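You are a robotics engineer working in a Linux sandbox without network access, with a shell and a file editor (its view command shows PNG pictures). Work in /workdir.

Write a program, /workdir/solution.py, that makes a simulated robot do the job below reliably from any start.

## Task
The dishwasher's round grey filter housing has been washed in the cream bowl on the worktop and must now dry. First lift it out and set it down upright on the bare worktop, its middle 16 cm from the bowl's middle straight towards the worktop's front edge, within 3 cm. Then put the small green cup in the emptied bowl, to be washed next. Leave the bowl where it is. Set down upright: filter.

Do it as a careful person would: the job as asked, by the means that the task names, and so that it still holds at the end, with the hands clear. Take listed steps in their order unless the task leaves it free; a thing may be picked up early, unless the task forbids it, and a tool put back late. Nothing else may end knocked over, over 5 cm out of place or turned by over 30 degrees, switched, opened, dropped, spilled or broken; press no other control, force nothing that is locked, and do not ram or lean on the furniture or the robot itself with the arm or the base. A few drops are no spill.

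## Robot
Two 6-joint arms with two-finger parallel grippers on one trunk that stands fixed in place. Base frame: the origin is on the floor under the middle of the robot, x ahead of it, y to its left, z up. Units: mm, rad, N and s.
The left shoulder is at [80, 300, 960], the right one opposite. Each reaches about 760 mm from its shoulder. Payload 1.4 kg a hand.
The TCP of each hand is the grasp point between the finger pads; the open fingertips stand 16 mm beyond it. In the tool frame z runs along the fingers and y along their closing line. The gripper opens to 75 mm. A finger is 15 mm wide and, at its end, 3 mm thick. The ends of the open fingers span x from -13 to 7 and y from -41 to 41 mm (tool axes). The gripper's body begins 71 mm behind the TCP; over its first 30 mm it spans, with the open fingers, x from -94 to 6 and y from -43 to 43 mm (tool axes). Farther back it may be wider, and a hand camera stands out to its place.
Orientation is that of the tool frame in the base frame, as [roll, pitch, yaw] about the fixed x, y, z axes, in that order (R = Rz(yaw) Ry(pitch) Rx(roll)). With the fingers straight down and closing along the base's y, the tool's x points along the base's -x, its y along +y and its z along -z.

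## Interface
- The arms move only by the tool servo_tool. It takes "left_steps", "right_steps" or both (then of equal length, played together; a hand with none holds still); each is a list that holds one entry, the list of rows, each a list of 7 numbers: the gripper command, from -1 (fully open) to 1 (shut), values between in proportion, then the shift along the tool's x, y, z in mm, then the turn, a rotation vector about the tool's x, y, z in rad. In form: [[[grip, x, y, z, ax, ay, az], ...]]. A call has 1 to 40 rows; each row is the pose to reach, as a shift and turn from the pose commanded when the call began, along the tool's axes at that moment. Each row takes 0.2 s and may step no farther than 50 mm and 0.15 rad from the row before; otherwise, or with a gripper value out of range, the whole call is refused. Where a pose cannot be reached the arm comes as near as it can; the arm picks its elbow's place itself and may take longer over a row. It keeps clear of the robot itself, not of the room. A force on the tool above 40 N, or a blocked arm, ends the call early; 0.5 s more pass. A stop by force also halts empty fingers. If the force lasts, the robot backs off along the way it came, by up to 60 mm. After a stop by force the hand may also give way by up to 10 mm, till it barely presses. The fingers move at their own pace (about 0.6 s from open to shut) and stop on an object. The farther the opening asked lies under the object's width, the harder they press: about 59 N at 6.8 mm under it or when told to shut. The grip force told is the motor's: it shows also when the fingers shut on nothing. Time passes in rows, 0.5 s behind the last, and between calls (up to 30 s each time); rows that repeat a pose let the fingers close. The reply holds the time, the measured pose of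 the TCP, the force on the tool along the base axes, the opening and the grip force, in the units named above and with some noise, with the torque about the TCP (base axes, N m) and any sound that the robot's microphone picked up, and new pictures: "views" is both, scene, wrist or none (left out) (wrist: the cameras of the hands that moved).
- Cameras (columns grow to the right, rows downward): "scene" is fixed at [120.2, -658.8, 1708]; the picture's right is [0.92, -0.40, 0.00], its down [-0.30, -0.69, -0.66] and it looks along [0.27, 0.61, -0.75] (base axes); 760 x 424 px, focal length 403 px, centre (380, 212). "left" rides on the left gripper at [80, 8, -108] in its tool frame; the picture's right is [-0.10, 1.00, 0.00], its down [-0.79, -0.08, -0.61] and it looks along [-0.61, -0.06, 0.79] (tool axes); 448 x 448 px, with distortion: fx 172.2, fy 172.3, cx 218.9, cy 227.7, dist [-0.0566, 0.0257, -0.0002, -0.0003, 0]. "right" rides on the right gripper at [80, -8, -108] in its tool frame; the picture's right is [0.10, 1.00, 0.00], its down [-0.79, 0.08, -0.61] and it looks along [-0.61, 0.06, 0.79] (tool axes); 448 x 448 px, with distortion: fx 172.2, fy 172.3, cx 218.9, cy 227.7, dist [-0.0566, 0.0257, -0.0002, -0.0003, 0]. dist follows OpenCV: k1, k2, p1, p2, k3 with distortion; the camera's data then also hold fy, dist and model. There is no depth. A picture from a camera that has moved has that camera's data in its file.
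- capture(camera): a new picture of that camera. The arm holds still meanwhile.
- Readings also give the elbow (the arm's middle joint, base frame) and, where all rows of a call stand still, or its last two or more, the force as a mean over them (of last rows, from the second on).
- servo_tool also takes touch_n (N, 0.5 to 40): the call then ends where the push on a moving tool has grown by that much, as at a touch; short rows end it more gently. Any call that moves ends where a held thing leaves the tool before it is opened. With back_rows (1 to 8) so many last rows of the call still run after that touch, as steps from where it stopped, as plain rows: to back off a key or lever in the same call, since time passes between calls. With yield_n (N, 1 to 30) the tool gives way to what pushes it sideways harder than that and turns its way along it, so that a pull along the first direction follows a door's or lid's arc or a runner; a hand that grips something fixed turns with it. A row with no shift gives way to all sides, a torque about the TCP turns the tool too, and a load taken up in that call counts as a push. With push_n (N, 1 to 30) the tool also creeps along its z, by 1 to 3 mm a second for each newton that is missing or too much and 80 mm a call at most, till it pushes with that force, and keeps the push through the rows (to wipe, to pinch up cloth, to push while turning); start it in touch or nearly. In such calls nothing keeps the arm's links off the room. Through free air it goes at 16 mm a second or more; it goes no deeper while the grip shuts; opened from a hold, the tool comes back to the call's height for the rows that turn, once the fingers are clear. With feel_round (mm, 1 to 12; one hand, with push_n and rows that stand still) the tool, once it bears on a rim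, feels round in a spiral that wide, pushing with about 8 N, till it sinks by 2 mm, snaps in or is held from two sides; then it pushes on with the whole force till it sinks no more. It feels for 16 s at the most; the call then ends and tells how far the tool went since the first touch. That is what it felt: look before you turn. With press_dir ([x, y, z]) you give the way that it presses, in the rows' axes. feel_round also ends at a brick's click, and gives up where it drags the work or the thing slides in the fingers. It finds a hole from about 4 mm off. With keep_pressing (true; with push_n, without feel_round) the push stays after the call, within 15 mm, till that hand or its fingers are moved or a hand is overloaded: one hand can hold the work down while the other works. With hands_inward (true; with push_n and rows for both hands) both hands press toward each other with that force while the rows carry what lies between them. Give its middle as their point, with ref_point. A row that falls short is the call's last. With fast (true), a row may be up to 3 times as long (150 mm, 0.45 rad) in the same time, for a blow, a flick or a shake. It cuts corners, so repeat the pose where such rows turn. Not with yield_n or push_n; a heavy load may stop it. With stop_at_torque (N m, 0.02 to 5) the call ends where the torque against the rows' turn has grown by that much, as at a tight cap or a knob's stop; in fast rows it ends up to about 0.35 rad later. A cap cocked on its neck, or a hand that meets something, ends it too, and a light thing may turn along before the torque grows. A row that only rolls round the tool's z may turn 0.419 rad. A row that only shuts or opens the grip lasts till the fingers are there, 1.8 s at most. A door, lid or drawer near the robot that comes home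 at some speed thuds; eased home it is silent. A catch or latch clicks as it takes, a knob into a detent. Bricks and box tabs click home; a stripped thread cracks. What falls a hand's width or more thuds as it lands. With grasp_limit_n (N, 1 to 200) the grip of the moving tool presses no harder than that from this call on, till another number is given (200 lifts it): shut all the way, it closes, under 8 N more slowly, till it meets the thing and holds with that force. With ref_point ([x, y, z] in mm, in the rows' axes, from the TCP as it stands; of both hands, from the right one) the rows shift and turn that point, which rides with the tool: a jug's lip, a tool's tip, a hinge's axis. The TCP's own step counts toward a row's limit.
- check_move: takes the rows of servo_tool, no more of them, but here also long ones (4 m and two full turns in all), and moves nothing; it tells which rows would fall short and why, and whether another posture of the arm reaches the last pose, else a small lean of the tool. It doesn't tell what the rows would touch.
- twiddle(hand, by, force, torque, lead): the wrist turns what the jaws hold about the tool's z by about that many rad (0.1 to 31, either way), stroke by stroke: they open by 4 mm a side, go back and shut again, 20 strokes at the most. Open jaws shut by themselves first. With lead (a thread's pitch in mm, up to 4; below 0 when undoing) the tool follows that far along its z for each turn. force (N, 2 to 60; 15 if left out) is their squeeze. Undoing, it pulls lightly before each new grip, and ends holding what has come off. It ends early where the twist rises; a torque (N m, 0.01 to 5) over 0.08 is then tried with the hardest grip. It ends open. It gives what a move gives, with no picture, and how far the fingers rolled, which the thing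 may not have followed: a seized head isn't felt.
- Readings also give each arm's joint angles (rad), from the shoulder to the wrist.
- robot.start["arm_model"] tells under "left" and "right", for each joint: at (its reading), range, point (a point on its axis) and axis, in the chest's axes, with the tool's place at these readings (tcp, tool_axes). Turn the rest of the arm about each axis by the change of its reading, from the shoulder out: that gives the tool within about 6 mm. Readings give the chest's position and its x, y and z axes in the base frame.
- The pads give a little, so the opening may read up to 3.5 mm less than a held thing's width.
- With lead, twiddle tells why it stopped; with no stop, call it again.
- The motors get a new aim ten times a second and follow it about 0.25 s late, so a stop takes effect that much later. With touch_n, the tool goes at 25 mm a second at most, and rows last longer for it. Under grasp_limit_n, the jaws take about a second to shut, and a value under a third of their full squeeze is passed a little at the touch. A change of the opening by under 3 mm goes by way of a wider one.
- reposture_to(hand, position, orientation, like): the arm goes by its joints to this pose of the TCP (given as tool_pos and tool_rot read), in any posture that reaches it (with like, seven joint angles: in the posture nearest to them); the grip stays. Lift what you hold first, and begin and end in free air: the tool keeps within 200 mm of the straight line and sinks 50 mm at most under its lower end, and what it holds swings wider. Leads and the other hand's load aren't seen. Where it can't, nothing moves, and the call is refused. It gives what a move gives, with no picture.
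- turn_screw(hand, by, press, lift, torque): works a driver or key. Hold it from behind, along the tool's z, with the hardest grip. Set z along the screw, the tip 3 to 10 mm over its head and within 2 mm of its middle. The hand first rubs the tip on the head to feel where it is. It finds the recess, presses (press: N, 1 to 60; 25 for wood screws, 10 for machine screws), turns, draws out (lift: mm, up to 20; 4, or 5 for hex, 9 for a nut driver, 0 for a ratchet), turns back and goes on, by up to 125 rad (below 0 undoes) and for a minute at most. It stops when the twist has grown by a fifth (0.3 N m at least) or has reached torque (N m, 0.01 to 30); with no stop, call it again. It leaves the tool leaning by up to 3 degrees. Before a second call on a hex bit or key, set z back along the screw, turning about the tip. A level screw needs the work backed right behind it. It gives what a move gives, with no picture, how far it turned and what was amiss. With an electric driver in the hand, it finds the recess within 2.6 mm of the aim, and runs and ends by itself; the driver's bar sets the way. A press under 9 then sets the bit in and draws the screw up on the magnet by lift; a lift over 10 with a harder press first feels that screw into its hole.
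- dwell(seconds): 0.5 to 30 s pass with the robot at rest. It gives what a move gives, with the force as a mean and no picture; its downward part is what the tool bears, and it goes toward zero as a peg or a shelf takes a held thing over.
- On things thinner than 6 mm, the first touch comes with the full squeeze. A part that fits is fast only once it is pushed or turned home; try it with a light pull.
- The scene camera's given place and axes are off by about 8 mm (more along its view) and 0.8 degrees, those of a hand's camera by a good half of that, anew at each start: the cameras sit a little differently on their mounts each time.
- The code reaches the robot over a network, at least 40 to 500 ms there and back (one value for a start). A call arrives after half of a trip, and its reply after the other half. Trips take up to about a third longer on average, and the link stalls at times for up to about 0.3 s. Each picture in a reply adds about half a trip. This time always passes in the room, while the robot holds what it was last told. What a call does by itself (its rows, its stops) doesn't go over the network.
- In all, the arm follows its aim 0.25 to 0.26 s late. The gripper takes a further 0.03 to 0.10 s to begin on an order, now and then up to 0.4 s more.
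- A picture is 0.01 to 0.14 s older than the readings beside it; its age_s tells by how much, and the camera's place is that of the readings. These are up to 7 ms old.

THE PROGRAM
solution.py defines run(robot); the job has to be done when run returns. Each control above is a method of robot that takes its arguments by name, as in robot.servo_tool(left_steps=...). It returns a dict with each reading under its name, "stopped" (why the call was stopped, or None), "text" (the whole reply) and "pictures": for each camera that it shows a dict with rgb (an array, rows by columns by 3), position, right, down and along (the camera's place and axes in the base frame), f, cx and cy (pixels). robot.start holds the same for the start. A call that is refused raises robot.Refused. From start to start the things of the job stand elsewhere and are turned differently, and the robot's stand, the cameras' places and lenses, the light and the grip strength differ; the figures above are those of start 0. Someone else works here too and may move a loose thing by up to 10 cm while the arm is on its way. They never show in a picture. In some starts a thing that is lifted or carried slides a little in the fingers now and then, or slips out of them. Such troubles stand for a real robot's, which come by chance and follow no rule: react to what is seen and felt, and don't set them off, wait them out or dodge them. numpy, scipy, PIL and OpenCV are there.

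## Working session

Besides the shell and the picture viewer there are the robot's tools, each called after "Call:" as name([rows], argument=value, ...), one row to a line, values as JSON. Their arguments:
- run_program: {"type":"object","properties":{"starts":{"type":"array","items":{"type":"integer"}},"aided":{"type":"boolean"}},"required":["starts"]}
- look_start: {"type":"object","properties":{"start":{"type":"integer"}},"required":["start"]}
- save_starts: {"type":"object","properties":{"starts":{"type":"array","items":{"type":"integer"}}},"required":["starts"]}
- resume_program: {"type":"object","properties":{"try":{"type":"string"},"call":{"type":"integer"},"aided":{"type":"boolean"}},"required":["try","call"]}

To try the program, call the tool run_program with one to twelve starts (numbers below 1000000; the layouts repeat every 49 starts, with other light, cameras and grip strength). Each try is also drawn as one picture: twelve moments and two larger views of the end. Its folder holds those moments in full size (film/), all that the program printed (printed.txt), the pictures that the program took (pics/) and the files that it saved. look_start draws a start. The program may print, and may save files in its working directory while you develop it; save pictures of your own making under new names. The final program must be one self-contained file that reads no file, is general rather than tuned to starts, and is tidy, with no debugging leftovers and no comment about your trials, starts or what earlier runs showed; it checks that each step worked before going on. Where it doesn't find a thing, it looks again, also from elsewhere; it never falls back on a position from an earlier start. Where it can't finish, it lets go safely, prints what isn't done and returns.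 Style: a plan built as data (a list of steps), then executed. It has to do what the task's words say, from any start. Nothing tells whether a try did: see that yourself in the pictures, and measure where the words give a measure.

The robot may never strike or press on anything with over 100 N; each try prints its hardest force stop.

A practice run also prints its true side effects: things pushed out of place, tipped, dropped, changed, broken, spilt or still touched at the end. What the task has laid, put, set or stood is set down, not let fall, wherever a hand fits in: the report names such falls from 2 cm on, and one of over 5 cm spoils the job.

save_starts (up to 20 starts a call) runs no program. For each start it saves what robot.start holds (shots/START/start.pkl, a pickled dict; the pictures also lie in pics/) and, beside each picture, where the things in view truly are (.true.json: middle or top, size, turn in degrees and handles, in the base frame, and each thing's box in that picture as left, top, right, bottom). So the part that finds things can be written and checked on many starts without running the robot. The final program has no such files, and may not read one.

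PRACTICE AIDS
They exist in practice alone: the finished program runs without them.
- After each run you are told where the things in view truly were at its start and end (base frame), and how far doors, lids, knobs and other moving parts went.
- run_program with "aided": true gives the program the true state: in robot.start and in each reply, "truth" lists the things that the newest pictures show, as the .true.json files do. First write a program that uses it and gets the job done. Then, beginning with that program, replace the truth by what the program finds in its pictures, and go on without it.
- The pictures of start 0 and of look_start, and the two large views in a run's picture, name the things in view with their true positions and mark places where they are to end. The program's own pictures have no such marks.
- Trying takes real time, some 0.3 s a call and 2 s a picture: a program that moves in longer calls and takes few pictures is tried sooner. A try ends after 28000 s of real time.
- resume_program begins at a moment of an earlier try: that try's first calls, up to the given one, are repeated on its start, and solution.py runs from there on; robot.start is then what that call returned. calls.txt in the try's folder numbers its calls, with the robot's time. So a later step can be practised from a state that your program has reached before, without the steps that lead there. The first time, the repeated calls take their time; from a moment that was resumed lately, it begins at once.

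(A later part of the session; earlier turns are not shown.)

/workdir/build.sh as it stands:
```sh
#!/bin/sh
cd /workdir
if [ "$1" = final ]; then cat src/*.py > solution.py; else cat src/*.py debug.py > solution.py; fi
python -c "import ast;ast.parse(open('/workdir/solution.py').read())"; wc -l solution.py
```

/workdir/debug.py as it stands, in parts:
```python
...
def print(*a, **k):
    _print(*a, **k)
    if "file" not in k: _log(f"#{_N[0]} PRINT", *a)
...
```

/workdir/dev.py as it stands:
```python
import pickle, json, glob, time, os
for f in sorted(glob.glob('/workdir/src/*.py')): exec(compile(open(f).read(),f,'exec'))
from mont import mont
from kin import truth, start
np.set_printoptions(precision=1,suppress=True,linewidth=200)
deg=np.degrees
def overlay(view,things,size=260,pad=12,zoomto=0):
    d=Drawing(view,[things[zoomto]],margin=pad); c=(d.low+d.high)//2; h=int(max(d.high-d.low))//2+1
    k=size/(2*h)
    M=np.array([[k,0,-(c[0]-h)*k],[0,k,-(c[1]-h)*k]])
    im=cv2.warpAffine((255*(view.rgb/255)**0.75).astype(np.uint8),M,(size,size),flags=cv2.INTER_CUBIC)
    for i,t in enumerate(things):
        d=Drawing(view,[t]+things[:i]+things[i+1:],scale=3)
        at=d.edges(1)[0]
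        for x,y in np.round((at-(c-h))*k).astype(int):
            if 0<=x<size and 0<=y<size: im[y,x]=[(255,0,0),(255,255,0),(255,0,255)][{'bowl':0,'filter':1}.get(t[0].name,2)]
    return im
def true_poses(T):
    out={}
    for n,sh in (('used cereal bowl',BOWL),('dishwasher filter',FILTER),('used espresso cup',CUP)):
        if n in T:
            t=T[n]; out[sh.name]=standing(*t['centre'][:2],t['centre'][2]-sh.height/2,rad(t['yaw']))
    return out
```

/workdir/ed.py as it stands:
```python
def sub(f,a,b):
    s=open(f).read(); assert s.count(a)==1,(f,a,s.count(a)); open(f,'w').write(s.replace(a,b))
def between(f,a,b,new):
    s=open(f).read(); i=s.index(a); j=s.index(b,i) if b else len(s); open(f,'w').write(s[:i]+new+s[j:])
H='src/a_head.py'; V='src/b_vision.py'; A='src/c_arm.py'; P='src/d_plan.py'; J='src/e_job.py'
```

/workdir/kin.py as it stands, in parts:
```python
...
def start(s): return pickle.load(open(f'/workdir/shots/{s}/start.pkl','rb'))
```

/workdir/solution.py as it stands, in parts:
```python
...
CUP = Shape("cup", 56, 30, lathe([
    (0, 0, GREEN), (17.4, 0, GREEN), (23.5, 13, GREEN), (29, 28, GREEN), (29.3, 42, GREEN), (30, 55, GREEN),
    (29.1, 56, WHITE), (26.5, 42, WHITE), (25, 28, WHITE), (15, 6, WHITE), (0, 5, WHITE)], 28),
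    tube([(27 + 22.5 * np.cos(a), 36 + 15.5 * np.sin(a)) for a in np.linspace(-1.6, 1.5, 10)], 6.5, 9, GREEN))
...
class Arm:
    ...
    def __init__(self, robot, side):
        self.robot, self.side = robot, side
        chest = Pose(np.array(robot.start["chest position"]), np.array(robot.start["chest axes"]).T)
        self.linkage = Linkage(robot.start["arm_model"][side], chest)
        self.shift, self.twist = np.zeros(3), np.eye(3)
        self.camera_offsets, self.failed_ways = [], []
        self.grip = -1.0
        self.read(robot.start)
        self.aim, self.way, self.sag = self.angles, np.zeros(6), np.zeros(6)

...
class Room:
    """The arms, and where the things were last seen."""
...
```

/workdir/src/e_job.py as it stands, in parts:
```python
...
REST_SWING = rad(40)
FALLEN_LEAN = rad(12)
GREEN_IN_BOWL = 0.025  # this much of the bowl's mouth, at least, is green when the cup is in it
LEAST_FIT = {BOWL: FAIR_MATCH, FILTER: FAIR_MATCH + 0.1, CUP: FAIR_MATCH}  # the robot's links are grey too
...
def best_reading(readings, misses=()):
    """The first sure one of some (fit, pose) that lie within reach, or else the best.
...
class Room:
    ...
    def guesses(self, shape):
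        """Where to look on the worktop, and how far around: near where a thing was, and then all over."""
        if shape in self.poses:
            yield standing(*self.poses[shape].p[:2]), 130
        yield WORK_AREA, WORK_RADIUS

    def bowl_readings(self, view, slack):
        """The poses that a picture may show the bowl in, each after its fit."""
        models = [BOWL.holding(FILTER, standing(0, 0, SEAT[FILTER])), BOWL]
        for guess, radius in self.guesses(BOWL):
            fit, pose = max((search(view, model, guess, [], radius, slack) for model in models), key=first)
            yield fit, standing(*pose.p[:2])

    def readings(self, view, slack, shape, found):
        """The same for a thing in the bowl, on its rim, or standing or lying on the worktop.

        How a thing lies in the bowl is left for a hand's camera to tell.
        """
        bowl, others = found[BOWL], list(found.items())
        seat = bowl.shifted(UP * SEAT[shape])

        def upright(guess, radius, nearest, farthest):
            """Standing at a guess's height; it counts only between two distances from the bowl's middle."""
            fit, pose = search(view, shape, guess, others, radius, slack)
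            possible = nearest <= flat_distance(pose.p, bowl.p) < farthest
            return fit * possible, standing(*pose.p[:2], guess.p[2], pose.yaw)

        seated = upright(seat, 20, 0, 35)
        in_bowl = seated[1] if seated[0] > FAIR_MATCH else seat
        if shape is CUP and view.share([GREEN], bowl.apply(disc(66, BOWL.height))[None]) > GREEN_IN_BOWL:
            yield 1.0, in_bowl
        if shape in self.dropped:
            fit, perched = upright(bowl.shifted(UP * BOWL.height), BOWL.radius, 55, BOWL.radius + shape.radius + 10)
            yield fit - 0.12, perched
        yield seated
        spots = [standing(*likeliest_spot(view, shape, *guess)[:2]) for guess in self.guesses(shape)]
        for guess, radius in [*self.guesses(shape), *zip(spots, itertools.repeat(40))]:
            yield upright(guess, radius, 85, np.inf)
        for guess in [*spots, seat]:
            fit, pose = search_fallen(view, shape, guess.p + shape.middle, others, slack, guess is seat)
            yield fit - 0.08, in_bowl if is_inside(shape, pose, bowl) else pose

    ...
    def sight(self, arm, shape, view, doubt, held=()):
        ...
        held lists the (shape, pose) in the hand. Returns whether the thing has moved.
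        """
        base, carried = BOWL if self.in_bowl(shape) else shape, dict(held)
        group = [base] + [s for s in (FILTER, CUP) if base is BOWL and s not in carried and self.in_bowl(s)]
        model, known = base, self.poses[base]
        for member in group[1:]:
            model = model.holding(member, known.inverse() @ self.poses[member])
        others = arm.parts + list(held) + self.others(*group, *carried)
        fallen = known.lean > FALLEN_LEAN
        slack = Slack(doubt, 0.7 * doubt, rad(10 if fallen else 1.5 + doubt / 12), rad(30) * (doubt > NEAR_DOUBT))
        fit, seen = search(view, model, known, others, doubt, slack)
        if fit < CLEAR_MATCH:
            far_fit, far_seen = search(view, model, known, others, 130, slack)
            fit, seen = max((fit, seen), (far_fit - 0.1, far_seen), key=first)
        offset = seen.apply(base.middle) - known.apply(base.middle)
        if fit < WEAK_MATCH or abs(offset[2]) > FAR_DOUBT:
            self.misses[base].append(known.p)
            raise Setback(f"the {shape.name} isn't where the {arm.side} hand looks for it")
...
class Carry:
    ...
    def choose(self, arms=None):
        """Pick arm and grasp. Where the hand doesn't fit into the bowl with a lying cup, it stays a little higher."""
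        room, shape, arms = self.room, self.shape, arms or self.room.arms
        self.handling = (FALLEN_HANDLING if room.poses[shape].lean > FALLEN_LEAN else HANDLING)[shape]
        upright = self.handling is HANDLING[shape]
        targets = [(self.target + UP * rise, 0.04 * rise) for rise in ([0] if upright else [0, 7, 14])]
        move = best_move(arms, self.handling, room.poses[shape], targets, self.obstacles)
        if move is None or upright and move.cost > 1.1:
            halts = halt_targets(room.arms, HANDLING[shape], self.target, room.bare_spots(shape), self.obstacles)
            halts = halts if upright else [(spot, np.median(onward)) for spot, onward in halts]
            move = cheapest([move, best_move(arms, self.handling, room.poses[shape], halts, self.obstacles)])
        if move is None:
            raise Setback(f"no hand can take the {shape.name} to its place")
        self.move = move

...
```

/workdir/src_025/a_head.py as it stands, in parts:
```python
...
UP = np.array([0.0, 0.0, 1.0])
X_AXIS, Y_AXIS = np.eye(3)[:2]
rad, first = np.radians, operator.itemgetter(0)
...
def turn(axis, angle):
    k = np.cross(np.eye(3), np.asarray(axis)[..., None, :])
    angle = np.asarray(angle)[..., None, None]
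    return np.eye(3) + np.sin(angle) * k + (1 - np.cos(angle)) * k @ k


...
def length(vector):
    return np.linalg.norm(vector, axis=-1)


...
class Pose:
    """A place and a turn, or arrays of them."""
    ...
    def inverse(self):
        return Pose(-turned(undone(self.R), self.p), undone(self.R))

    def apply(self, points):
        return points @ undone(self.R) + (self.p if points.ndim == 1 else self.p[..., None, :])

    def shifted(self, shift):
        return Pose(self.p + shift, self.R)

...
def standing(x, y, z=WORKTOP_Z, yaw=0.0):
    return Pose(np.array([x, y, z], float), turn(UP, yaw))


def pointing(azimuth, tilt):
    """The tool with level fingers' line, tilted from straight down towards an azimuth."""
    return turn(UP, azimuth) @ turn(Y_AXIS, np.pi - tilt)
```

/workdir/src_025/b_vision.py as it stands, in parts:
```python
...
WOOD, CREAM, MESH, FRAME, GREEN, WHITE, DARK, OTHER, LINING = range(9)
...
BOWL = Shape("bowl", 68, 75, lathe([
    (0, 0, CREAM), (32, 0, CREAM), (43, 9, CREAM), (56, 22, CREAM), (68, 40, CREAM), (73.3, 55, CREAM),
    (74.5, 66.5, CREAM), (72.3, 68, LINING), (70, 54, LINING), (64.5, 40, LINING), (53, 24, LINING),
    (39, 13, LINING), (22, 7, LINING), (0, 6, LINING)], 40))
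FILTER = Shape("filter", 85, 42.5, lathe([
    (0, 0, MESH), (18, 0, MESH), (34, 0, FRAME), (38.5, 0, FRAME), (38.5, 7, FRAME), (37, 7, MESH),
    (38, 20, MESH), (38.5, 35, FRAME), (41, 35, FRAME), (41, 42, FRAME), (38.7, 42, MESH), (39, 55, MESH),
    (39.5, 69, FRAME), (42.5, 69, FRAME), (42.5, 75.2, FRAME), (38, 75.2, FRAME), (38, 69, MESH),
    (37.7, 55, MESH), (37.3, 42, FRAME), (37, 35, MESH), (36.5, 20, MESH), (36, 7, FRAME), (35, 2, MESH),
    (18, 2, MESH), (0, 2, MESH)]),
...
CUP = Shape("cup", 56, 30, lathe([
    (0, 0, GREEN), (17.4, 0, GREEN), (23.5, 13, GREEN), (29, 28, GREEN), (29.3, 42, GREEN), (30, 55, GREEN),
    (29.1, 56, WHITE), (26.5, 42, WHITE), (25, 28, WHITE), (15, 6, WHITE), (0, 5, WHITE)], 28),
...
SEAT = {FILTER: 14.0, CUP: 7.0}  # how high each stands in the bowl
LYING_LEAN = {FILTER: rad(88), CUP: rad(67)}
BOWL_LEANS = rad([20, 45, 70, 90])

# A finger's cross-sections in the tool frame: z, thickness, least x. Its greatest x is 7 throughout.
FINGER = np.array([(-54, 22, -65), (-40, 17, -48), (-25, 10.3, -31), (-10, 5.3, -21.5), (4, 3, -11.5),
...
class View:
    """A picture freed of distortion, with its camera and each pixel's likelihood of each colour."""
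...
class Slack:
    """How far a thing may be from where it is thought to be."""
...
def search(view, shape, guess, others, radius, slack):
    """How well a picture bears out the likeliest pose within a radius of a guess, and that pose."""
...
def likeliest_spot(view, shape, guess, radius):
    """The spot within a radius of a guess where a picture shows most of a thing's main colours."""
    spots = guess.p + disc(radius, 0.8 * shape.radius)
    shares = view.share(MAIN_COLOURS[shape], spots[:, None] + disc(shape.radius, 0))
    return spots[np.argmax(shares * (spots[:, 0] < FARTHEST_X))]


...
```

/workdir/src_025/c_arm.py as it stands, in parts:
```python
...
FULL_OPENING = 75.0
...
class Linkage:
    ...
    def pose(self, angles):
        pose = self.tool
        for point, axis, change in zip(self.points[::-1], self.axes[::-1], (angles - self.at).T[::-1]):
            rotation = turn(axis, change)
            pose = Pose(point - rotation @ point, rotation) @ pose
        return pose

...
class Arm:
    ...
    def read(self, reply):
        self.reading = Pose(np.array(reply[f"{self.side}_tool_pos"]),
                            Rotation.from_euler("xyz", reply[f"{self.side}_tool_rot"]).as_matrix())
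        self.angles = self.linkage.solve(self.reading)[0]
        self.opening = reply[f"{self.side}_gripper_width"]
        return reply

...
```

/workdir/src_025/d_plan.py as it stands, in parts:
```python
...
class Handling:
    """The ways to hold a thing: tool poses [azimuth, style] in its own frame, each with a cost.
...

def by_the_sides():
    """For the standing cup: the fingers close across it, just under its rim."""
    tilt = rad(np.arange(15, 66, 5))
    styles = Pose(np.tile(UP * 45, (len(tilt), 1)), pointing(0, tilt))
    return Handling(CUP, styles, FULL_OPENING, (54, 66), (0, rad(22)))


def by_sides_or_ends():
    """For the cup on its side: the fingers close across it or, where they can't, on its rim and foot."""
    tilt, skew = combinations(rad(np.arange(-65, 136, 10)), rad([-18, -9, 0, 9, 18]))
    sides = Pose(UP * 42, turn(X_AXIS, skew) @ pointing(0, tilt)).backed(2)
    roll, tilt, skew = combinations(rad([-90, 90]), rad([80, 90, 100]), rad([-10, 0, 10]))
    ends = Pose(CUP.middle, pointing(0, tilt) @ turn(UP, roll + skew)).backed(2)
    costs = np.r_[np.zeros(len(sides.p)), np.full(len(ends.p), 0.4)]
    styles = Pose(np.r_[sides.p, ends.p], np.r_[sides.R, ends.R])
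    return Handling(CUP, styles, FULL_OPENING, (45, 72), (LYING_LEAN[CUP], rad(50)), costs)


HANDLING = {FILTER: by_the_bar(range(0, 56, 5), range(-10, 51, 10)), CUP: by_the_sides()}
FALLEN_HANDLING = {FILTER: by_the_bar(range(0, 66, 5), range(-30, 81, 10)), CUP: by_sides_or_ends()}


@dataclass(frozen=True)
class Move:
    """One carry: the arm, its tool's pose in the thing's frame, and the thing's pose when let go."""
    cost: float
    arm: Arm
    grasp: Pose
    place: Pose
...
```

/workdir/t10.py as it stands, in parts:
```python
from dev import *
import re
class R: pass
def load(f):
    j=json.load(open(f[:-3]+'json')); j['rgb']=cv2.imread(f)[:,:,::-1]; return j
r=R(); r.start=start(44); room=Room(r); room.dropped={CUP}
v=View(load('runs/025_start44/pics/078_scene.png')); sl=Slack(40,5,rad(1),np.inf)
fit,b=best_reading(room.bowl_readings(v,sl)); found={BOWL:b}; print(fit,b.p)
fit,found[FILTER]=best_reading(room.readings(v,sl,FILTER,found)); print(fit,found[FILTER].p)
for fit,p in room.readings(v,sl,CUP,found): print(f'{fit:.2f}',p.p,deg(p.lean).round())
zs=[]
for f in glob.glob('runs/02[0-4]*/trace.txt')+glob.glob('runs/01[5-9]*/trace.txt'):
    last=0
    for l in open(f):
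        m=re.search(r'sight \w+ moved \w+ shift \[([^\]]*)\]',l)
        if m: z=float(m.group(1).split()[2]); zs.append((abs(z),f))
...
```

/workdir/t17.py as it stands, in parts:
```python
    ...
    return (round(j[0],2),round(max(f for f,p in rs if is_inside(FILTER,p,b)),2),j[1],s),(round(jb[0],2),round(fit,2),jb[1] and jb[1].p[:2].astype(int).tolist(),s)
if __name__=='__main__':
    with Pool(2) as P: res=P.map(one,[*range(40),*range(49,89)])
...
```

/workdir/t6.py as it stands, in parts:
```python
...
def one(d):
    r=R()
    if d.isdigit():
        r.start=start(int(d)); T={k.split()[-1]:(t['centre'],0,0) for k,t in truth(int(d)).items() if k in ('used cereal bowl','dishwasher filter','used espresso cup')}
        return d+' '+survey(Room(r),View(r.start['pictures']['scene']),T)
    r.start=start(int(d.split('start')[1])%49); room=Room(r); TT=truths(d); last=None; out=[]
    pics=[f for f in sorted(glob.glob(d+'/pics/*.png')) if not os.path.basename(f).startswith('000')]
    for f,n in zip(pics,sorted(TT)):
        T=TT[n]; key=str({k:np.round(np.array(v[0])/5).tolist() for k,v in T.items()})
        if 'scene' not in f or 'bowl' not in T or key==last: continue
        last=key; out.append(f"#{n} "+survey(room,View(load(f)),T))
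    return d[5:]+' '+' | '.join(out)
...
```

```bash
cd /workdir && sed -i 's/start(44)/start(0)/' t10.py && python t10.py
```

```text
0.7963995337486267 [655.9 187.9 910. ]
0.9467276930809021 [497.1 188.1 910. ]
-0.12 [658.  177.8 978. ] 0.0
0.01 [658.3 193.7 917. ] 0.0
0.65 [580.1 280.2 910. ] 0.0
0.63 [579.2 279.6 910. ] 0.0
0.48 [598.4 246.3 927. ] 68.0
-0.06 [655.9 187.9 917. ] 0.0
721 [ 7.5 21.  32.7 48.5] [(33.2, 'runs/023_start1/trace.txt'), (35.2, 'runs/017_start15/trace.txt'), (36.2, 'runs/023_start1/trace.txt'), (39.5, 'runs/019_start0/trace.txt'), (41.1, 'runs/019_start0/trace.txt'), (48.5, 'runs/019_start0/trace.txt')]
```

```bash
cd /workdir && cat > e11.py <<'EOF'
from ed import *
sub(J, '''            fit, perched = upright(bowl.shifted(UP * BOWL.height), BOWL.radius, 55, BOWL.radius + shape.radius + 10)
''', '''            overhang = BOWL.radius + shape.radius
            fit, perched = upright(bowl.shifted(UP * BOWL.height), overhang, 55, overhang)
''')
EOF
python e11.py && python t10.py | head -8; grep -c . runs/0*/trace.txt | tail -2; grep -l "left the tool" runs/0*/printed.txt | wc -l; ls -d runs/0* | wc -l
```

```text
0.7963995337486267 [655.9 187.9 910. ]
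0.9467276930809021 [497.1 188.1 910. ]
0.56 [566.7 208.6 978. ] 0.0
0.01 [658.3 193.7 917. ] 0.0
0.65 [580.1 280.2 910. ] 0.0
0.63 [579.2 279.6 910. ] 0.0
0.48 [598.4 246.3 927. ] 68.0
-0.06 [655.9 187.9 917. ] 0.0
runs/024_start6/trace.txt:169
runs/024_start9/trace.txt:274
19
109
```

```bash
cd /workdir && tail -22 debug.py && ./build.sh && cat >> solution.py <<'EOF'

_init = Room.__init__
def _resumed(room, robot):
    if "arm_model" not in robot.start:
        robot.start["arm_model"] = _MODEL
    _init(room, robot); room.dropped.add(CUP)
Room.__init__ = _resumed
EOF
python - <<'EOF'
import pickle,numpy as np
m=pickle.load(open('/workdir/shots/0/start.pkl','rb'))['arm_model']
m={s:{k:(np.array(v).tolist() if not isinstance(v,str) else v) for k,v in d.items()} if isinstance(d,dict) else d for s,d in m.items()}
open('/workdir/solution.py','a').write('_MODEL = '+repr(m)+'\n')
EOF
```

```text
_wrap(Carry, "look_at_load", _after_grasp)
_wrap(Arm, "withdraw", lambda r, a, tool, d: _log(f"  #{_N[0]} withdrawn w{a.opening}, end err {tool.inverse().apply(a.tool.p)} from {tool.p}"))
def _step(f):
    def g(c):
        _log(f"#{_N[0]} STEP {f.__name__} cpu {_tm.process_time():.0f}"); return getattr(Carry, f.__name__)(c)
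    return g
RECOVERY_STEPS[:] = [_step(f) for f in RECOVERY_STEPS]
CARRY_STEPS[:] = [_step(f) for f in CARRY_STEPS]
_print = print
def print(*a, **k):
    _print(*a, **k)
    if "file" not in k: _log(f"#{_N[0]} PRINT", *a)
_run = run
def run(robot):
    try:
        _run(_Proxy(robot))
    except Exception:
        _log(_tb.format_exc()); _print(_tb.format_exc()[-900:])
    finally:
        n = len(_IMS); W = np.zeros((-(-n // 6) * 300 or 1, 1800, 3), np.uint8)
        for i, im in enumerate(_IMS): W[i // 6 * 300:i // 6 * 300 + 300, i % 6 * 300:i % 6 * 300 + 300] = im
        cv2.imwrite("fits.jpg", W[:, :, ::-1])
1426 solution.py
```

Call:
resume_program(try="025_start44", call=63, aided=true)

```text
start 44: the program ran to its end; ended at 306 s after 94 calls; force stops 0; side effects: none; picture: runs/026_start44/film.png
truly, at the start (base frame, mm): dishwasher filter middle [665.0, 150.0, 968.0], turned -90.0 degrees; used espresso cup middle [602.0, -74.0, 938.0], turned -168.0 degrees; used cereal bowl middle [665.0, 150.0, 944.0], turned -90.0 degrees; dishwasher start button middle [349.0, -270.0, 828.0], slid to -0.0 (shut 0.0, open 3.0); dishwasher power button middle [349.0, 60.0, 828.0], slid to -0.0 (shut 0.0, open 3.0); dishwasher program button middle [349.0, -150.0, 828.0], slid to -0.0 (shut 0.0, open 3.0)
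truly, at the end (base frame, mm): dishwasher filter middle [507.0, 149.0, 954.0], turned -96.0 degrees; kitchen unit worktop top [689.0, 283.0, 910.0], turned -90.0 degrees; used espresso cup middle [672.0, 153.0, 947.0], turned 14.0 degrees; used cereal bowl middle [666.0, 150.0, 944.0], turned -92.0 degrees; dishwasher start button middle [349.0, -270.0, 828.0], slid to -0.0 (shut 0.0, open 3.0); used mug middle [500.0, 752.0, 957.0], turned -90.0 degrees
truly, parts that move: dishwasher start button slides from 0 (shut) to 3 (open) mm: -0 at the start, -0 to -0 on the way, -0 at the end; dishwasher power button slides from 0 (shut) to 3 (open) mm: -0 at the start, -0 to -0 on the way, -0 at the end; dishwasher program button slides from 0 (shut) to 3 (open) mm: -0 at the start, -0 to -0 on the way, -0 at the end; cutlery drawer slides from 0 (shut) to 420 (open) mm: 0 at the start, 0 to 0 on the way, 0 at the end; bowl drawer slides from 0 (shut) to 420 (open) mm: 0 at the start, 0 to 0 on the way, 0 at the end
Setback: a pose is out of the left arm's reach
Setback: the cup isn't where the left hand looks for it
Setback: the cup isn't where the left hand looks for it
Done.
```

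```bash
cd /workdir && grep -E "STEP|PRINT|SURVEY|choose|sight|truth|best reading|search" runs/026_start44/trace.txt | cut -c1-230 | head -90
```

```text
  #3 truth [('filter', [507.0, 149.0, 954.0], -96.0, 0), ('cup', [596.0, 335.0, 938.0], 90.0, 180), ('bowl', [665.0, 150.0, 944.0], -91.0, 0)]
  #3 search bowl r420 fit 0.60 d[105.8 157.3   4. ] [656.1 188.1 914.1] lean[ 1.2 -0.4] yaw-0
  #3 search bowl r420 fit 0.84 d[105.4 156.4   4.6] [655.6 187.2 914.6] lean[ 1.3 -0.4] yaw-0
  #3 best reading 0.84 [655.6 187.2 910. ] lean[0. 0.] yaw0
  #3 search filter r20 fit 0.04 d[14.3  6.8  0.8] [670.  193.9 924.8] lean[-0.1 -0. ] yaw-51
  #3 search filter r420 fit 1.00 d[-54.7 157.9   0.4] [495.2 188.2 910.4] lean[0.4 0.1] yaw85
  #3 best reading 1.00 [495.2 188.2 910. ] lean[0. 0.] yaw85
  #3 search cup r20 fit 0.00 d[-1.8 -4.6  0.1] [653.8 182.6 917.1] lean[0. 0.] yaw-68
  #3 search cup r105 fit 0.55 d[-87.3  89.9  -0.2] [568.4 277.  977.8] lean[ 0. -0.] yaw-116
  #3 search cup r420 fit 0.65 d[ 32.7 321.5  -0.1] [582.8 351.5 909.9] lean[ 0.1 -0. ] yaw-135
  #3 search cup r40 fit 0.68 d[ 4.9  6.  -0.1] [582.9 352.2 909.9] lean[0. 0.] yaw-135
  #3 best reading 0.73 [586.  327.3 926.1] lean[-66.  -7.] yaw149
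#5 SURVEY {'bowl': '[655.6 187.2 910. ] lean[0. 0.] yaw0', 'filter': '[495.2 188.2 910. ] lean[0. 0.] yaw85', 'cup': '[586.  327.3 926.1] lean[-66.  -7.] yaw149'}
#5 STEP choose cpu 9
  choose cup left cost 2.06 az43 t28 r50 -> az-40 t85 r134 place [655.6 187.2 917. ] lean[0. 0.] yaw10
#5 STEP look_from_above cpu 10
  #9 truth [('filter', [507.0, 149.0, 954.0], -96.0, 0), ('cup', [596.0, 335.0, 938.0], 90.0, 180), ('bowl', [665.0, 150.0, 944.0], -91.0, 0)]
  #9 search cup r45 fit 0.45 d[ 25.4 -30.2  -5.2] [610.4 296.7 921.7] lean[-68.2  -4.4] yaw150
  #9 search cup r130 fit 0.45 d[ 25.4 -30.2  -5.2] [610.4 296.7 921.7] lean[-68.2  -4.4] yaw150
  #9 sight cup moved False shift [-25.4  30.2   5.2] twist [0. 0. 0.] [585.  326.8 926.9] lean[-68.2  -4.4] yaw150
  choose cup left cost 2.59 az39 t27 r28 -> az-30 t85 r121 place [655.6 187.2 924. ] lean[0. 0.] yaw20
#9 STEP close_in cpu 13
  #12 truth [('filter', [507.0, 149.0, 954.0], -96.0, 0), ('cup', [596.0, 335.0, 938.0], 90.0, 180), ('bowl', [665.0, 150.0, 944.0], -91.0, 0)]
  #12 search cup r20 fit 0.63 d[-6.2 -3.9  2.2] [575.1 323.1 928.8] lean[-67.4   5.2] yaw144
  #12 sight cup moved False shift [-19.1  34.    3. ] twist [-0.  0. -0.] [581.3 327.  926.6] lean[-67.4   5.2] yaw144
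  #14 truth [('filter', [507.0, 149.0, 954.0], -96.0, 0), ('cup', [596.0, 335.0, 938.0], 90.0, 180), ('bowl', [665.0, 150.0, 944.0], -91.0, 0)]
  #14 search cup r20 fit 0.55 d[-0.8  4.   0.7] [578.  331.4 927. ] lean[-66.   11.8] yaw140
  #14 search cup r130 fit 0.55 d[-0.8  4.   0.7] [578.  331.4 927. ] lean[-66.   11.8] yaw140
  #14 sight cup moved False shift [-18.4  30.    2.3] twist [-0.  0. -0.] [578.8 327.4 926.4] lean[-66.   11.8] yaw140
  #16 truth [('filter', [507.0, 149.0, 954.0], -96.0, 0), ('cup', [596.0, 335.0, 938.0], 90.0, 180), ('bowl', [665.0, 150.0, 944.0], -91.0, 0)]
  #16 search cup r20 fit 0.64 d[-0.4  0.2  0.8] [573.9 328.8 927.1] lean[-62.8  23.3] yaw133
  #16 sight cup moved False shift [-17.9  29.8   1.6] twist [-0.  0.  0.] [574.3 328.6 926.3] lean[-62.8  23.3] yaw133
#16 PRINT Setback: a pose is out of the left arm's reach
#16 STEP note_failure cpu 14
#16 STEP put_back cpu 14
#16 STEP free_hand cpu 14
  #22 truth [('filter', [507.0, 149.0, 954.0], -96.0, 0), ('cup', [596.0, 335.0, 938.0], 90.0, 180), ('bowl', [665.0, 150.0, 944.0], -91.0, 0)]
  #22 search bowl r130 fit 0.60 d[0.1 0.2 4.1] [656.  188.1 914.1] lean[ 1.3 -0.4] yaw-0
  #22 search bowl r130 fit 0.84 d[ 0.  -0.4  4.5] [655.9 187.5 914.5] lean[ 1.3 -0.4] yaw-0
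  #22 best reading 0.84 [655.9 187.5 910. ] lean[0. 0.] yaw0
  #22 search filter r20 fit 0.05 d[16.2  7.1  0.6] [672.1 194.6 924.6] lean[0. 0.] yaw-52
  #22 search filter r130 fit 1.00 d[ 0.1 -0.3  0.1] [495.2 188.1 910.1] lean[0.3 0.2] yaw86
  #22 best reading 1.00 [495.2 188.1 910. ] lean[0. 0.] yaw86
  #22 search cup r20 fit 0.00 d[ 2.8 -1.  -0.1] [658.7 186.4 916.9] lean[ 0.  -0.1] yaw-53
  #22 search cup r105 fit 0.55 d[-89.7  87.9  -0. ] [566.2 275.4 978. ] lean[ 0.1 -0. ] yaw-115
  #22 search cup r130 fit 0.52 d[ 5.8 21.6 -0.3] [580.2 350.3 909.7] lean[ 0. -0.] yaw-125
  #22 search cup r420 fit 0.69 d[ 32.4 322.8  -0.3] [582.4 352.8 909.7] lean[ 0. -0.] yaw-139
  #22 search cup r40 fit 0.55 d[ 0.9 -0.5 -0.3] [581.3 350.3 909.7] lean[ 0.1 -0. ] yaw-131
  #22 search cup r40 fit 0.59 d[ 2.2  3.6 -0.7] [580.3 349.7 909.3] lean[ 0. -0.] yaw-133
  #22 best reading 0.69 [582.4 352.8 910. ] lean[0. 0.] yaw-139
#24 SURVEY {'bowl': '[655.9 187.5 910. ] lean[0. 0.] yaw0', 'filter': '[495.2 188.1 910. ] lean[0. 0.] yaw86', 'cup': '[582.4 352.8 910. ] lean[0. 0.] yaw-139'}
#24 STEP choose cpu 22
  choose cup left cost 0.73 az1 t55 r129 -> az-40 t55 r26 place [655.9 187.5 917. ] lean[0. 0.] yaw180
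#24 STEP look_from_above cpu 22
  #28 truth [('filter', [507.0, 149.0, 954.0], -96.0, 0), ('cup', [596.0, 335.0, 938.0], 90.0, 180), ('bowl', [665.0, 150.0, 944.0], -91.0, 0)]
  #28 search cup r45 fit 0.42 d[33.3  7.7 14.7] [616.1 361.6 924.7] lean[ 2.1 -0.9] yaw-139
  #28 search cup r130 fit 0.50 d[91.5 -2.9  4.8] [675.5 350.8 914.9] lean[ 2.  -3.2] yaw-139
  #28 sight cup moved False shift [-49.9  25.  -11.8] twist [-2.1  0.9  0. ] [582.4 352.8 910. ] lean[ 0. -0.] yaw-139
  choose cup left cost 1.54 az1 t55 r98 -> az-30 t55 r5 place [655.9 187.5 917. ] lean[0. 0.] yaw-170
#28 STEP close_in cpu 24
  #31 truth [('filter', [507.0, 149.0, 954.0], -96.0, 0), ('cup', [596.0, 335.0, 938.0], 90.0, 180), ('bowl', [665.0, 150.0, 944.0], -91.0, 0)]
  #31 search cup r20 fit 0.34 d[-2.6  0.5 -0.8] [580.  354.2 909.2] lean[ 1.8 -0.4] yaw-139
  #31 search cup r130 fit 0.42 d[ 39.  -10.2  -7.3] [622.6 342.9 902.7] lean[ 0.6 -2.4] yaw-139
  #31 sight cup moved False shift [-47.   26.3 -10.8] twist [-4.   1.3 -0. ] [582.4 352.8 910. ] lean[ 0. -0.] yaw-139
  #33 truth [('filter', [507.0, 149.0, 954.0], -96.0, 0), ('cup', [596.0, 335.0, 938.0], 90.0, 180), ('bowl', [665.0, 150.0, 944.0], -91.0, 0)]
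  #33 search cup r20 fit 0.26 d[11.1  3.   3.6] [593.6 355.9 913.6] lean[ 0.  -0.2] yaw-139
  #33 search cup r130 fit 0.26 d[11.1  3.   3.6] [593.6 355.9 913.6] lean[ 0.  -0.2] yaw-139
#33 PRINT Setback: the cup isn't where the left hand looks for it
#33 STEP note_failure cpu 27
#33 STEP put_back cpu 27
#33 STEP free_hand cpu 27
  #39 truth [('filter', [507.0, 149.0, 954.0], -96.0, 0), ('cup', [596.0, 335.0, 938.0], 90.0, 180), ('bowl', [665.0, 150.0, 944.0], -91.0, 0)]
  #39 search bowl r130 fit 0.60 d[-0.5 -0.5  4.5] [655.6 187.7 914.5] lean[ 1.3 -0.5] yaw-0
  #39 search bowl r130 fit 0.85 d[-0.2 -0.7  4.4] [655.9 187.6 914.4] lean[ 1.3 -0.3] yaw-0
  #39 best reading 0.85 [655.9 187.6 910. ] lean[0. 0.] yaw0
  #39 search filter r20 fit 0.04 d[17.   6.7  0.1] [672.9 194.2 924.1] lean[-0.1  0. ] yaw-53
  #39 search filter r130 fit 1.00 d[ 0.  -0.2  0.2] [495.2 188.2 910.2] lean[0.4 0.1] yaw86
  #39 best reading 1.00 [495.2 188.2 910. ] lean[0. 0.] yaw86
  #39 search cup r20 fit 0.00 d[-0.2  1.4  0.2] [655.7 189.  917.2] lean[-0. -0.] yaw-86
  #39 search cup r105 fit 0.55 d[-87.4  89.3  -0.3] [568.5 276.9 977.7] lean[0. 0.] yaw-129
  #39 search cup r130 fit 0.71 d[-0.5 -0.3 -0.1] [581.9 352.5 909.9] lean[0.1 0. ] yaw-133
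  #39 search cup r420 fit 0.66 d[ 33.4 323.8  -0.3] [583.4 353.8 909.7] lean[-0. -0.] yaw-137
  #39 search cup r40 fit 0.71 d[ 1.7  1.1 -0.1] [582.2 352.  909.9] lean[0.1 0. ] yaw-135
  #39 search cup r40 fit 0.64 d[ 5.4  6.9 -0.1] [583.5 353.1 909.9] lean[0.1 0. ] yaw-135
  #39 best reading 0.78 [595.8 331.1 926.6] lean[-59.3 -29. ] yaw148
#41 SURVEY {'bowl': '[655.9 187.6 910. ] lean[0. 0.] yaw0', 'filter': '[495.2 188.2 910. ] lean[0. 0.] yaw86', 'cup': '[595.8 331.1 926.6] lean[-59.3 -29. ] yaw148'}
#41 STEP choose cpu 30
  choose cup left cost 2.31 az-48 t43 r39 -> az-39 t26 r-119 place [655.9 187.6 931. ] lean[0. 0.] yaw0
#41 STEP look_from_above cpu 30
  #45 truth [('filter', [507.0, 149.0, 954.0], -96.0, 0), ('cup', [596.0, 335.0, 938.0], 90.0, 180), ('bowl', [665.0, 150.0, 944.0], -91.0, 0)]
```

View /workdir/runs/026_start44/film.png

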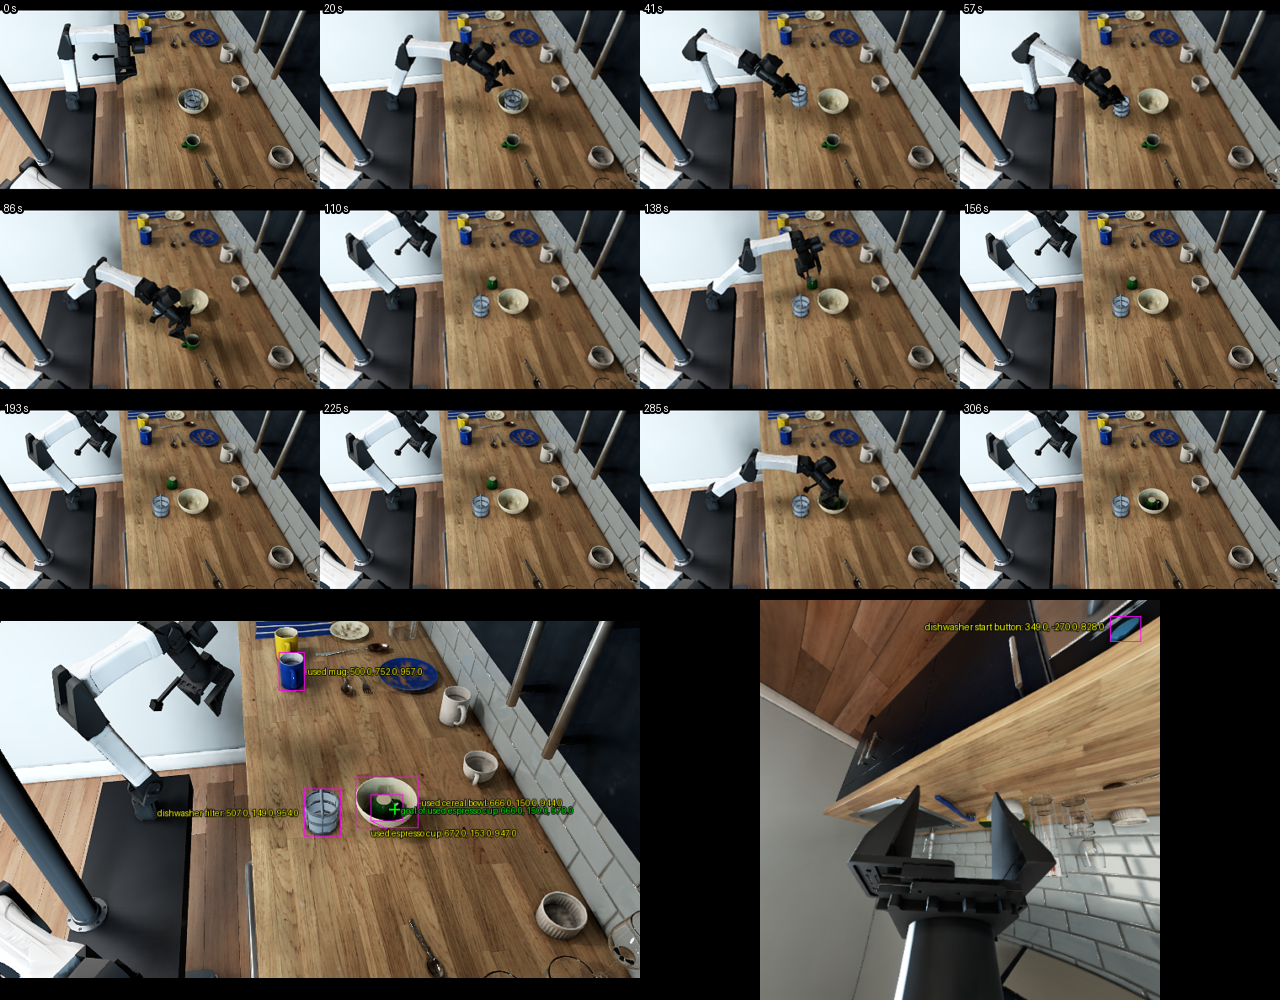

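```bash
cd /workdir && ls runs/026_start44/pics | grep png | tr '\n' ' '; python - <<'EOF'
from PIL import Image
import glob
fs=sorted(glob.glob('/workdir/runs/026_start44/pics/*_left.png'))
sc=sorted(glob.glob('/workdir/runs/026_start44/pics/*_scene.png'))
c=Image.new('RGB',(448*3,448))
c.paste(Image.open(sc[-3]).crop((360,120,480,240)).resize((448,448),Image.LANCZOS),(0,0))
c.paste(Image.open(fs[-9]),(448,0)); c.paste(Image.open(fs[-5]),(896,0)); c.save('/tmp/p44.png'); print(sc[-3],fs[-9],fs[-5])
EOF
```

```text
084_scene.png 092_left.png 096_left.png 098_left.png 101_left.png 108_scene.png 115_left.png 119_left.png 121_left.png 128_scene.png 135_left.png 138_left.png 145_scene.png 152_left.png 155_left.png 157_left.png 160_left.png 162_left.png 168_left.png 181_left.png 183_left.png 188_scene.png /workdir/runs/026_start44/pics/128_scene.png /workdir/runs/026_start44/pics/138_left.png /workdir/runs/026_start44/pics/160_left.png
```

View /tmp/p44.png

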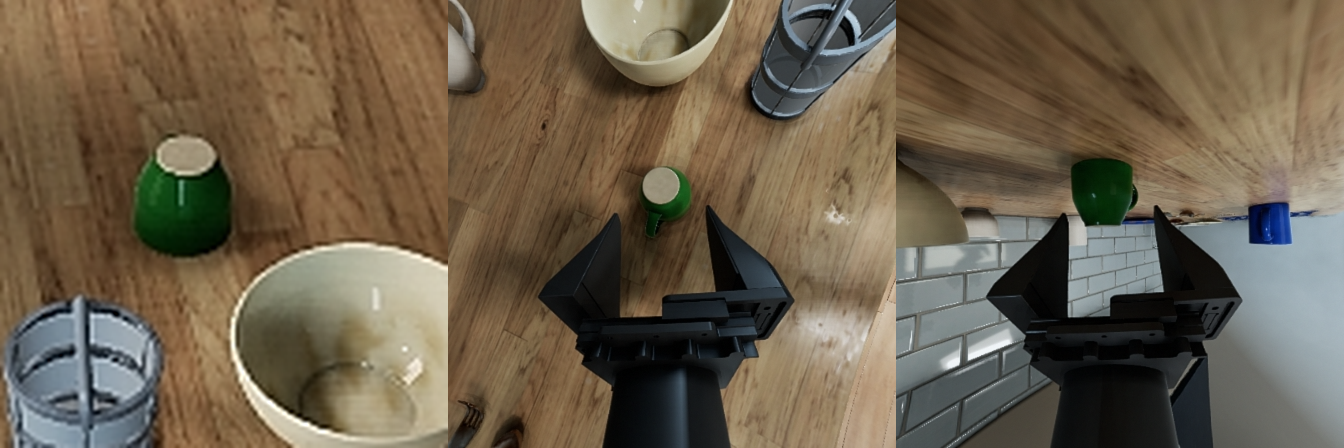

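```bash
cd /workdir && cat > e12.py <<'EOF'
from ed import *
import glob
def anyf(a):
    fs=[f for f in glob.glob('src/*.py') if a in open(f).read()]; assert len(fs)==1,(a,fs); return fs[0]
def s(a,b): sub(anyf(a),a,b)
s('(0, 0, GREEN), (17.4, 0, GREEN)','(0, 0, CREAM), (17.4, 0, GREEN)')
s('''BOWL_LEANS = rad([20, 45, 70, 90])
''','''BOWL_LEANS = rad([20, 45, 70, 90])
ON_FOOT, ON_RIM = standing(0, 0, 0), Pose(UP * CUP.height, turn(X_AXIS, np.pi))  # how the cup may stand
''')
f=anyf('def by_the_sides():')
between(f,'def by_the_sides():','def by_sides_or_ends():','''def by_the_sides(stance, height):
    """For the standing cup: the fingers close across it at a height."""
    tilt = rad(np.arange(15, 66, 5))
    styles = stance.inverse() @ Pose(np.tile(UP * height, (len(tilt), 1)), pointing(0, tilt))
    return Handling(CUP, styles, FULL_OPENING, (54, 66), (stance.lean, rad(22)))


''')
s('''CUP: by_the_sides()}''','''CUP: by_the_sides(ON_FOOT, 45)}''')
s('''CUP: by_sides_or_ends()}
''','''CUP: by_sides_or_ends()}
UPTURNED_HANDLING = by_the_sides(ON_RIM, 24)


def handling_for(shape, pose):
    if shape is CUP and pose.lean > rad(150):
        return UPTURNED_HANDLING
    return (FALLEN_HANDLING if pose.lean > FALLEN_LEAN else HANDLING)[shape]
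''')
s('''FALLEN_LEAN = rad(12)
''','')
s('''LYING_LEAN = {FILTER''','''FALLEN_LEAN = rad(12)
LYING_LEAN = {FILTER''')
s('''        self.handling = (FALLEN_HANDLING if room.poses[shape].lean > FALLEN_LEAN else HANDLING)[shape]
''','''        self.handling = handling_for(shape, room.poses[shape])
''')
s('''            return fit * possible, standing(*pose.p[:2], guess.p[2], pose.yaw)
''','''            return fit * possible, Pose(np.r_[pose.p[:2], guess.p[2]], turn(UP, pose.yaw - guess.yaw) @ guess.R)
''')
s('''        spots = [standing(*likeliest_spot(view, shape, *guess)[:2]) for guess in self.guesses(shape)]
''','''        spots = [standing(*likeliest_spot(view, shape, *guess)[:2]) for guess in self.guesses(shape)]
        if shape is CUP and shape in self.dropped:
            fit, upturned = upright(spots[-1] @ ON_RIM, 40, 85, np.inf)
            yield fit - 0.08, upturned
''')
s('''        fallen = known.lean > FALLEN_LEAN
''','''        fallen = np.sin(known.lean) > np.sin(FALLEN_LEAN)
''')
EOF
python e12.py && cat > t11.py <<'EOF'
from dev import *
import re,ast,sys
from multiprocessing import Pool
cv2.setNumThreads(1)
class R: pass
def load(f):
    j=json.load(open(f[:-3]+'json')); j['rgb']=cv2.imread(f)[:,:,::-1]; return j
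def truths(d):
    out={}
    for l in open(d+'/trace.txt'):
        if ' truth [' in l:
            out[int(re.search(r'#(\d+)',l).group(1))]={t[0]:t[1:] for t in ast.literal_eval(l.split('truth',1)[1].strip())}
    return out
def one(a):
    f,T=a
    r=R(); r.start=start(0); room=Room(r); room.dropped={CUP}
    v=View(load(f)); sl=Slack(40,5,rad(1),np.inf)
    fit,b=best_reading(room.bowl_readings(v,sl)); found={BOWL:b}
    fit,found[FILTER]=best_reading(room.readings(v,sl,FILTER,found))
    rs=list(room.readings(v,sl,CUP,found)); bf,bp=best_reading(rs)
    kind=lambda p:'P' if p.p[2]>970 and p.lean<.1 else 'U' if p.lean>2.7 else 'L' if p.lean>.2 else 'S'
    bykind={}
    for fit,p in rs: bykind[kind(p)]=max(bykind.get(kind(p),-1),fit)
    err=length(bp.apply(CUP.middle)-T['cup'][0]-(b.apply(BOWL.middle)-T['bowl'][0]))
    return f"{f[5:16]} t{T['cup'][2]}->{kind(bp)} e{err:.0f} "+' '.join(f'{k}{bykind.get(k,0)*100:.0f}' for k in 'SLUP')
if __name__=='__main__':
    jobs=[('runs/026_start44/pics/128_scene.png',{'cup':([596,335,938],90,180),'bowl':([665,150,944],0,0)}),('runs/025_start44/pics/078_scene.png',{'cup':([580,166,1001],90,'P'),'bowl':([665,150,944],0,0)})]
    ups=0
    for d in sorted(glob.glob('runs/01[2-9]*')+glob.glob('runs/02[0-4]*')):
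        if not os.path.exists(d+'/trace.txt'): continue
        TT=truths(d); last=None
        pics=[f for f in sorted(glob.glob(d+'/pics/*.png')) if not os.path.basename(f).startswith('000')]
        for f,n in zip(pics,sorted(TT)):
            T=TT[n]
            if 'scene' not in f or len(T)<3 or length(np.subtract(T['cup'][0],T['bowl'][0]))<80 or T['filter'][0][2]>960 or T['filter'][2]>10: continue
            key=str(np.round(np.array(T['cup'][0])/8))
            if key==last: continue
            last=key
            if T['cup'][2]>10: jobs.append((f,T))
            else:
                ups+=1
                if ups%5==0: jobs.append((f,T))
    print(len(jobs))
    with Pool(2) as P: print('; '.join(P.imap(one,jobs)))
EOF
time python t11.py
```

```text
46
026_start44 t180->U e7 S66 L52 U89 P-12; 025_start44 tP->S e99 S65 L57 U33 P56; 014_start10 t0->S e10 S89 L58 U58 P-12; 014_start12 t67->L e11 S25 L78 U23 P-12; 014_start2/ t0->S e12 S90 L52 U60 P-12; 014_start3/ t67->L e14 S56 L80 U44 P-12; 014_start6/ t0->S e11 S88 L55 U63 P-12; 015_start10 t0->S e10 S88 L55 U59 P-12; 015_start12 t67->L e13 S47 L89 U46 P-12; 015_start3/ t0->S e15 S89 L49 U60 P-12; 015_start8/ t0->S e13 S88 L45 U57 P-12; 017_start14 t0->S e10 S95 L62 U51 P-12; 017_start14 t67->L e12 S48 L92 U58 P-12; 017_start18 t0->S e12 S91 L55 U65 P-12; 017_start21 t0->S e12 S98 L52 U54 P-12; 017_start39 t0->S e10 S89 L41 U47 P-12; 018_start14 t0->S e10 S76 L24 U16 P-12; 018_start14 t67->L e11 S46 L92 U59 P-12; 018_start16 t0->S e12 S83 L52 U51 P-12; 018_start19 t67->L e13 S28 L85 U28 P-12; 018_start19 t67->L e9 S48 L87 U38 P-12; 018_start3/ t67->L e13 S13 L75 U10 P-12; 018_start5/ t67->L e11 S41 L79 U29 P-12; 018_start9/ t0->S e7 S89 L50 U65 P-12; 018_start9/ t67->L e10 S47 L88 U43 P-12; 018_start9/ t67->L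 e12 S42 L90 U49 P-12; 018_start9/ t67->L e11 S44 L90 U45 P-12; 018_start9/ t67->L e12 S57 L91 U44 P-12; 018_start9/ t67->L e10 S39 L91 U47 P-12; 018_start9/ t67->L e8 S46 L91 U43 P-12; 018_start9/ t67->L e11 S47 L91 U47 P-12; 018_start9/ t67->L e10 S49 L92 U45 P-12; 018_start9/ t68->L e11 S43 L89 U41 P-12; 018_start9/ t67->L e12 S43 L91 U45 P-12; 018_start9/ t67->L e10 S50 L88 U43 P-12; 019_start33 t0->S e10 S87 L53 U45 P-12; 019_start33 t67->L e10 S49 L82 U27 P-12; 019_start39 t67->L e9 S52 L85 U41 P-12; 019_start9/ t67->L e8 S41 L85 U44 P-12; 020_start24 t0->S e13 S95 L66 U60 P-12; 020_start28 t0->S e175 S76 L53 U35 P-12; 020_start32 t0->S e10 S94 L54 U67 P-12; 024_start11 t0->S e10 S91 L59 U68 P-12; 024_start14 t0->S e9 S70 L18 U21 P-12; 024_start20 t0->S e8 S88 L48 U36 P-12; 024_start9/ t0->S e8 S89 L51 U65 P-12
real	2m40.059s
user	5m10.220s
sys	0m2.541s
```

```bash
cd /workdir && grep -E "SURVEY|truth" runs/020_start28/trace.txt | cut -c1-200 | awk 'NR<40' | grep -B1 SURVEY; ls runs/020_start28/pics | grep -c png; grep -c " truth " runs/020_start28/trace.txt; cat > resume_hook.py <<'EOF'

_init = Room.__init__
def _resumed(room, robot):
    if "arm_model" not in robot.start:
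        robot.start["arm_model"] = _MODEL
    _init(room, robot); room.dropped.add(CUP)
Room.__init__ = _resumed
EOF
tail -1 solution.py >> resume_hook.py; ./build.sh; cat resume_hook.py >> solution.py
```

```text
  #3 truth [('filter', [670.0, 136.0, 968.0], -90.0, 0), ('cup', [435.0, -162.0, 938.0], -92.0, 0), ('bowl', [670.0, 136.0, 944.0], -90.0, 0)]
#5 SURVEY {'bowl': '[672.6 143.8 910. ] lean[0. 0.] yaw0', 'filter': '[670.7 145.6 924. ] lean[0. 0.] yaw-90', 'cup': '[ 439.1 -143.2  910. ] lean[0. 0.] yaw-87'}
--
  #37 truth [('filter', [513.0, 132.0, 954.0], -91.0, 0), ('cup', [435.0, -162.0, 938.0], -92.0, 0), ('bowl', [670.0, 136.0, 944.0], -90.0, 0)]
#39 SURVEY {'bowl': '[673.7 143.  910. ] lean[0. 0.] yaw0', 'filter': '[515.1 138.3 910. ] lean[0. 0.] yaw-90', 'cup': '[ 439.3 -143.4  910. ] lean[0. 0.] yaw-90'}
--
  #72 truth [('filter', [513.0, 132.0, 954.0], -91.0, 0), ('cup', [675.0, 124.0, 946.0], -64.0, 0), ('bowl', [670.0, 136.0, 944.0], -90.0, 0)]
#74 SURVEY {'bowl': '[673.  143.7 910. ] lean[0. 0.] yaw0', 'filter': '[516.4 136.2 910. ] lean[0. 0.] yaw-90', 'cup': '[670.5 142.6 917. ] lean[0. 0.] yaw-59'}
18
15
1437 solution.py
```

Call:
resume_program(try="025_start44", call=63, aided=true)

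```text
start 44: the program ran to its end; ended at 183 s after 40 calls; force stops 0; side effects: none; picture: runs/027_start44/film.png
truly, at the start (base frame, mm): dishwasher filter middle [665.0, 150.0, 968.0], turned -90.0 degrees; used espresso cup middle [602.0, -74.0, 938.0], turned -168.0 degrees; used cereal bowl middle [665.0, 150.0, 944.0], turned -90.0 degrees; dishwasher start button middle [349.0, -270.0, 828.0], slid to -0.0 (shut 0.0, open 3.0); dishwasher power button middle [349.0, 60.0, 828.0], slid to -0.0 (shut 0.0, open 3.0); dishwasher program button middle [349.0, -150.0, 828.0], slid to -0.0 (shut 0.0, open 3.0)
truly, at the end (base frame, mm): dishwasher filter middle [507.0, 149.0, 954.0], turned -96.0 degrees; used espresso cup middle [668.0, 152.0, 941.0], turned -31.0 degrees; used cereal bowl middle [663.0, 146.0, 944.0], turned -97.0 degrees; dishwasher start button middle [349.0, -270.0, 828.0], slid to -0.0 (shut 0.0, open 3.0); used mug middle [500.0, 752.0, 957.0], turned -90.0 degrees
truly, parts that move: dishwasher start button slides from 0 (shut) to 3 (open) mm: -0 at the start, -0 to -0 on the way, -0 at the end; dishwasher power button slides from 0 (shut) to 3 (open) mm: -0 at the start, -0 to -0 on the way, -0 at the end; dishwasher program button slides from 0 (shut) to 3 (open) mm: -0 at the start, -0 to -0 on the way, -0 at the end; cutlery drawer slides from 0 (shut) to 420 (open) mm: 0 at the start, 0 to 0 on the way, 0 at the end
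Done.
```

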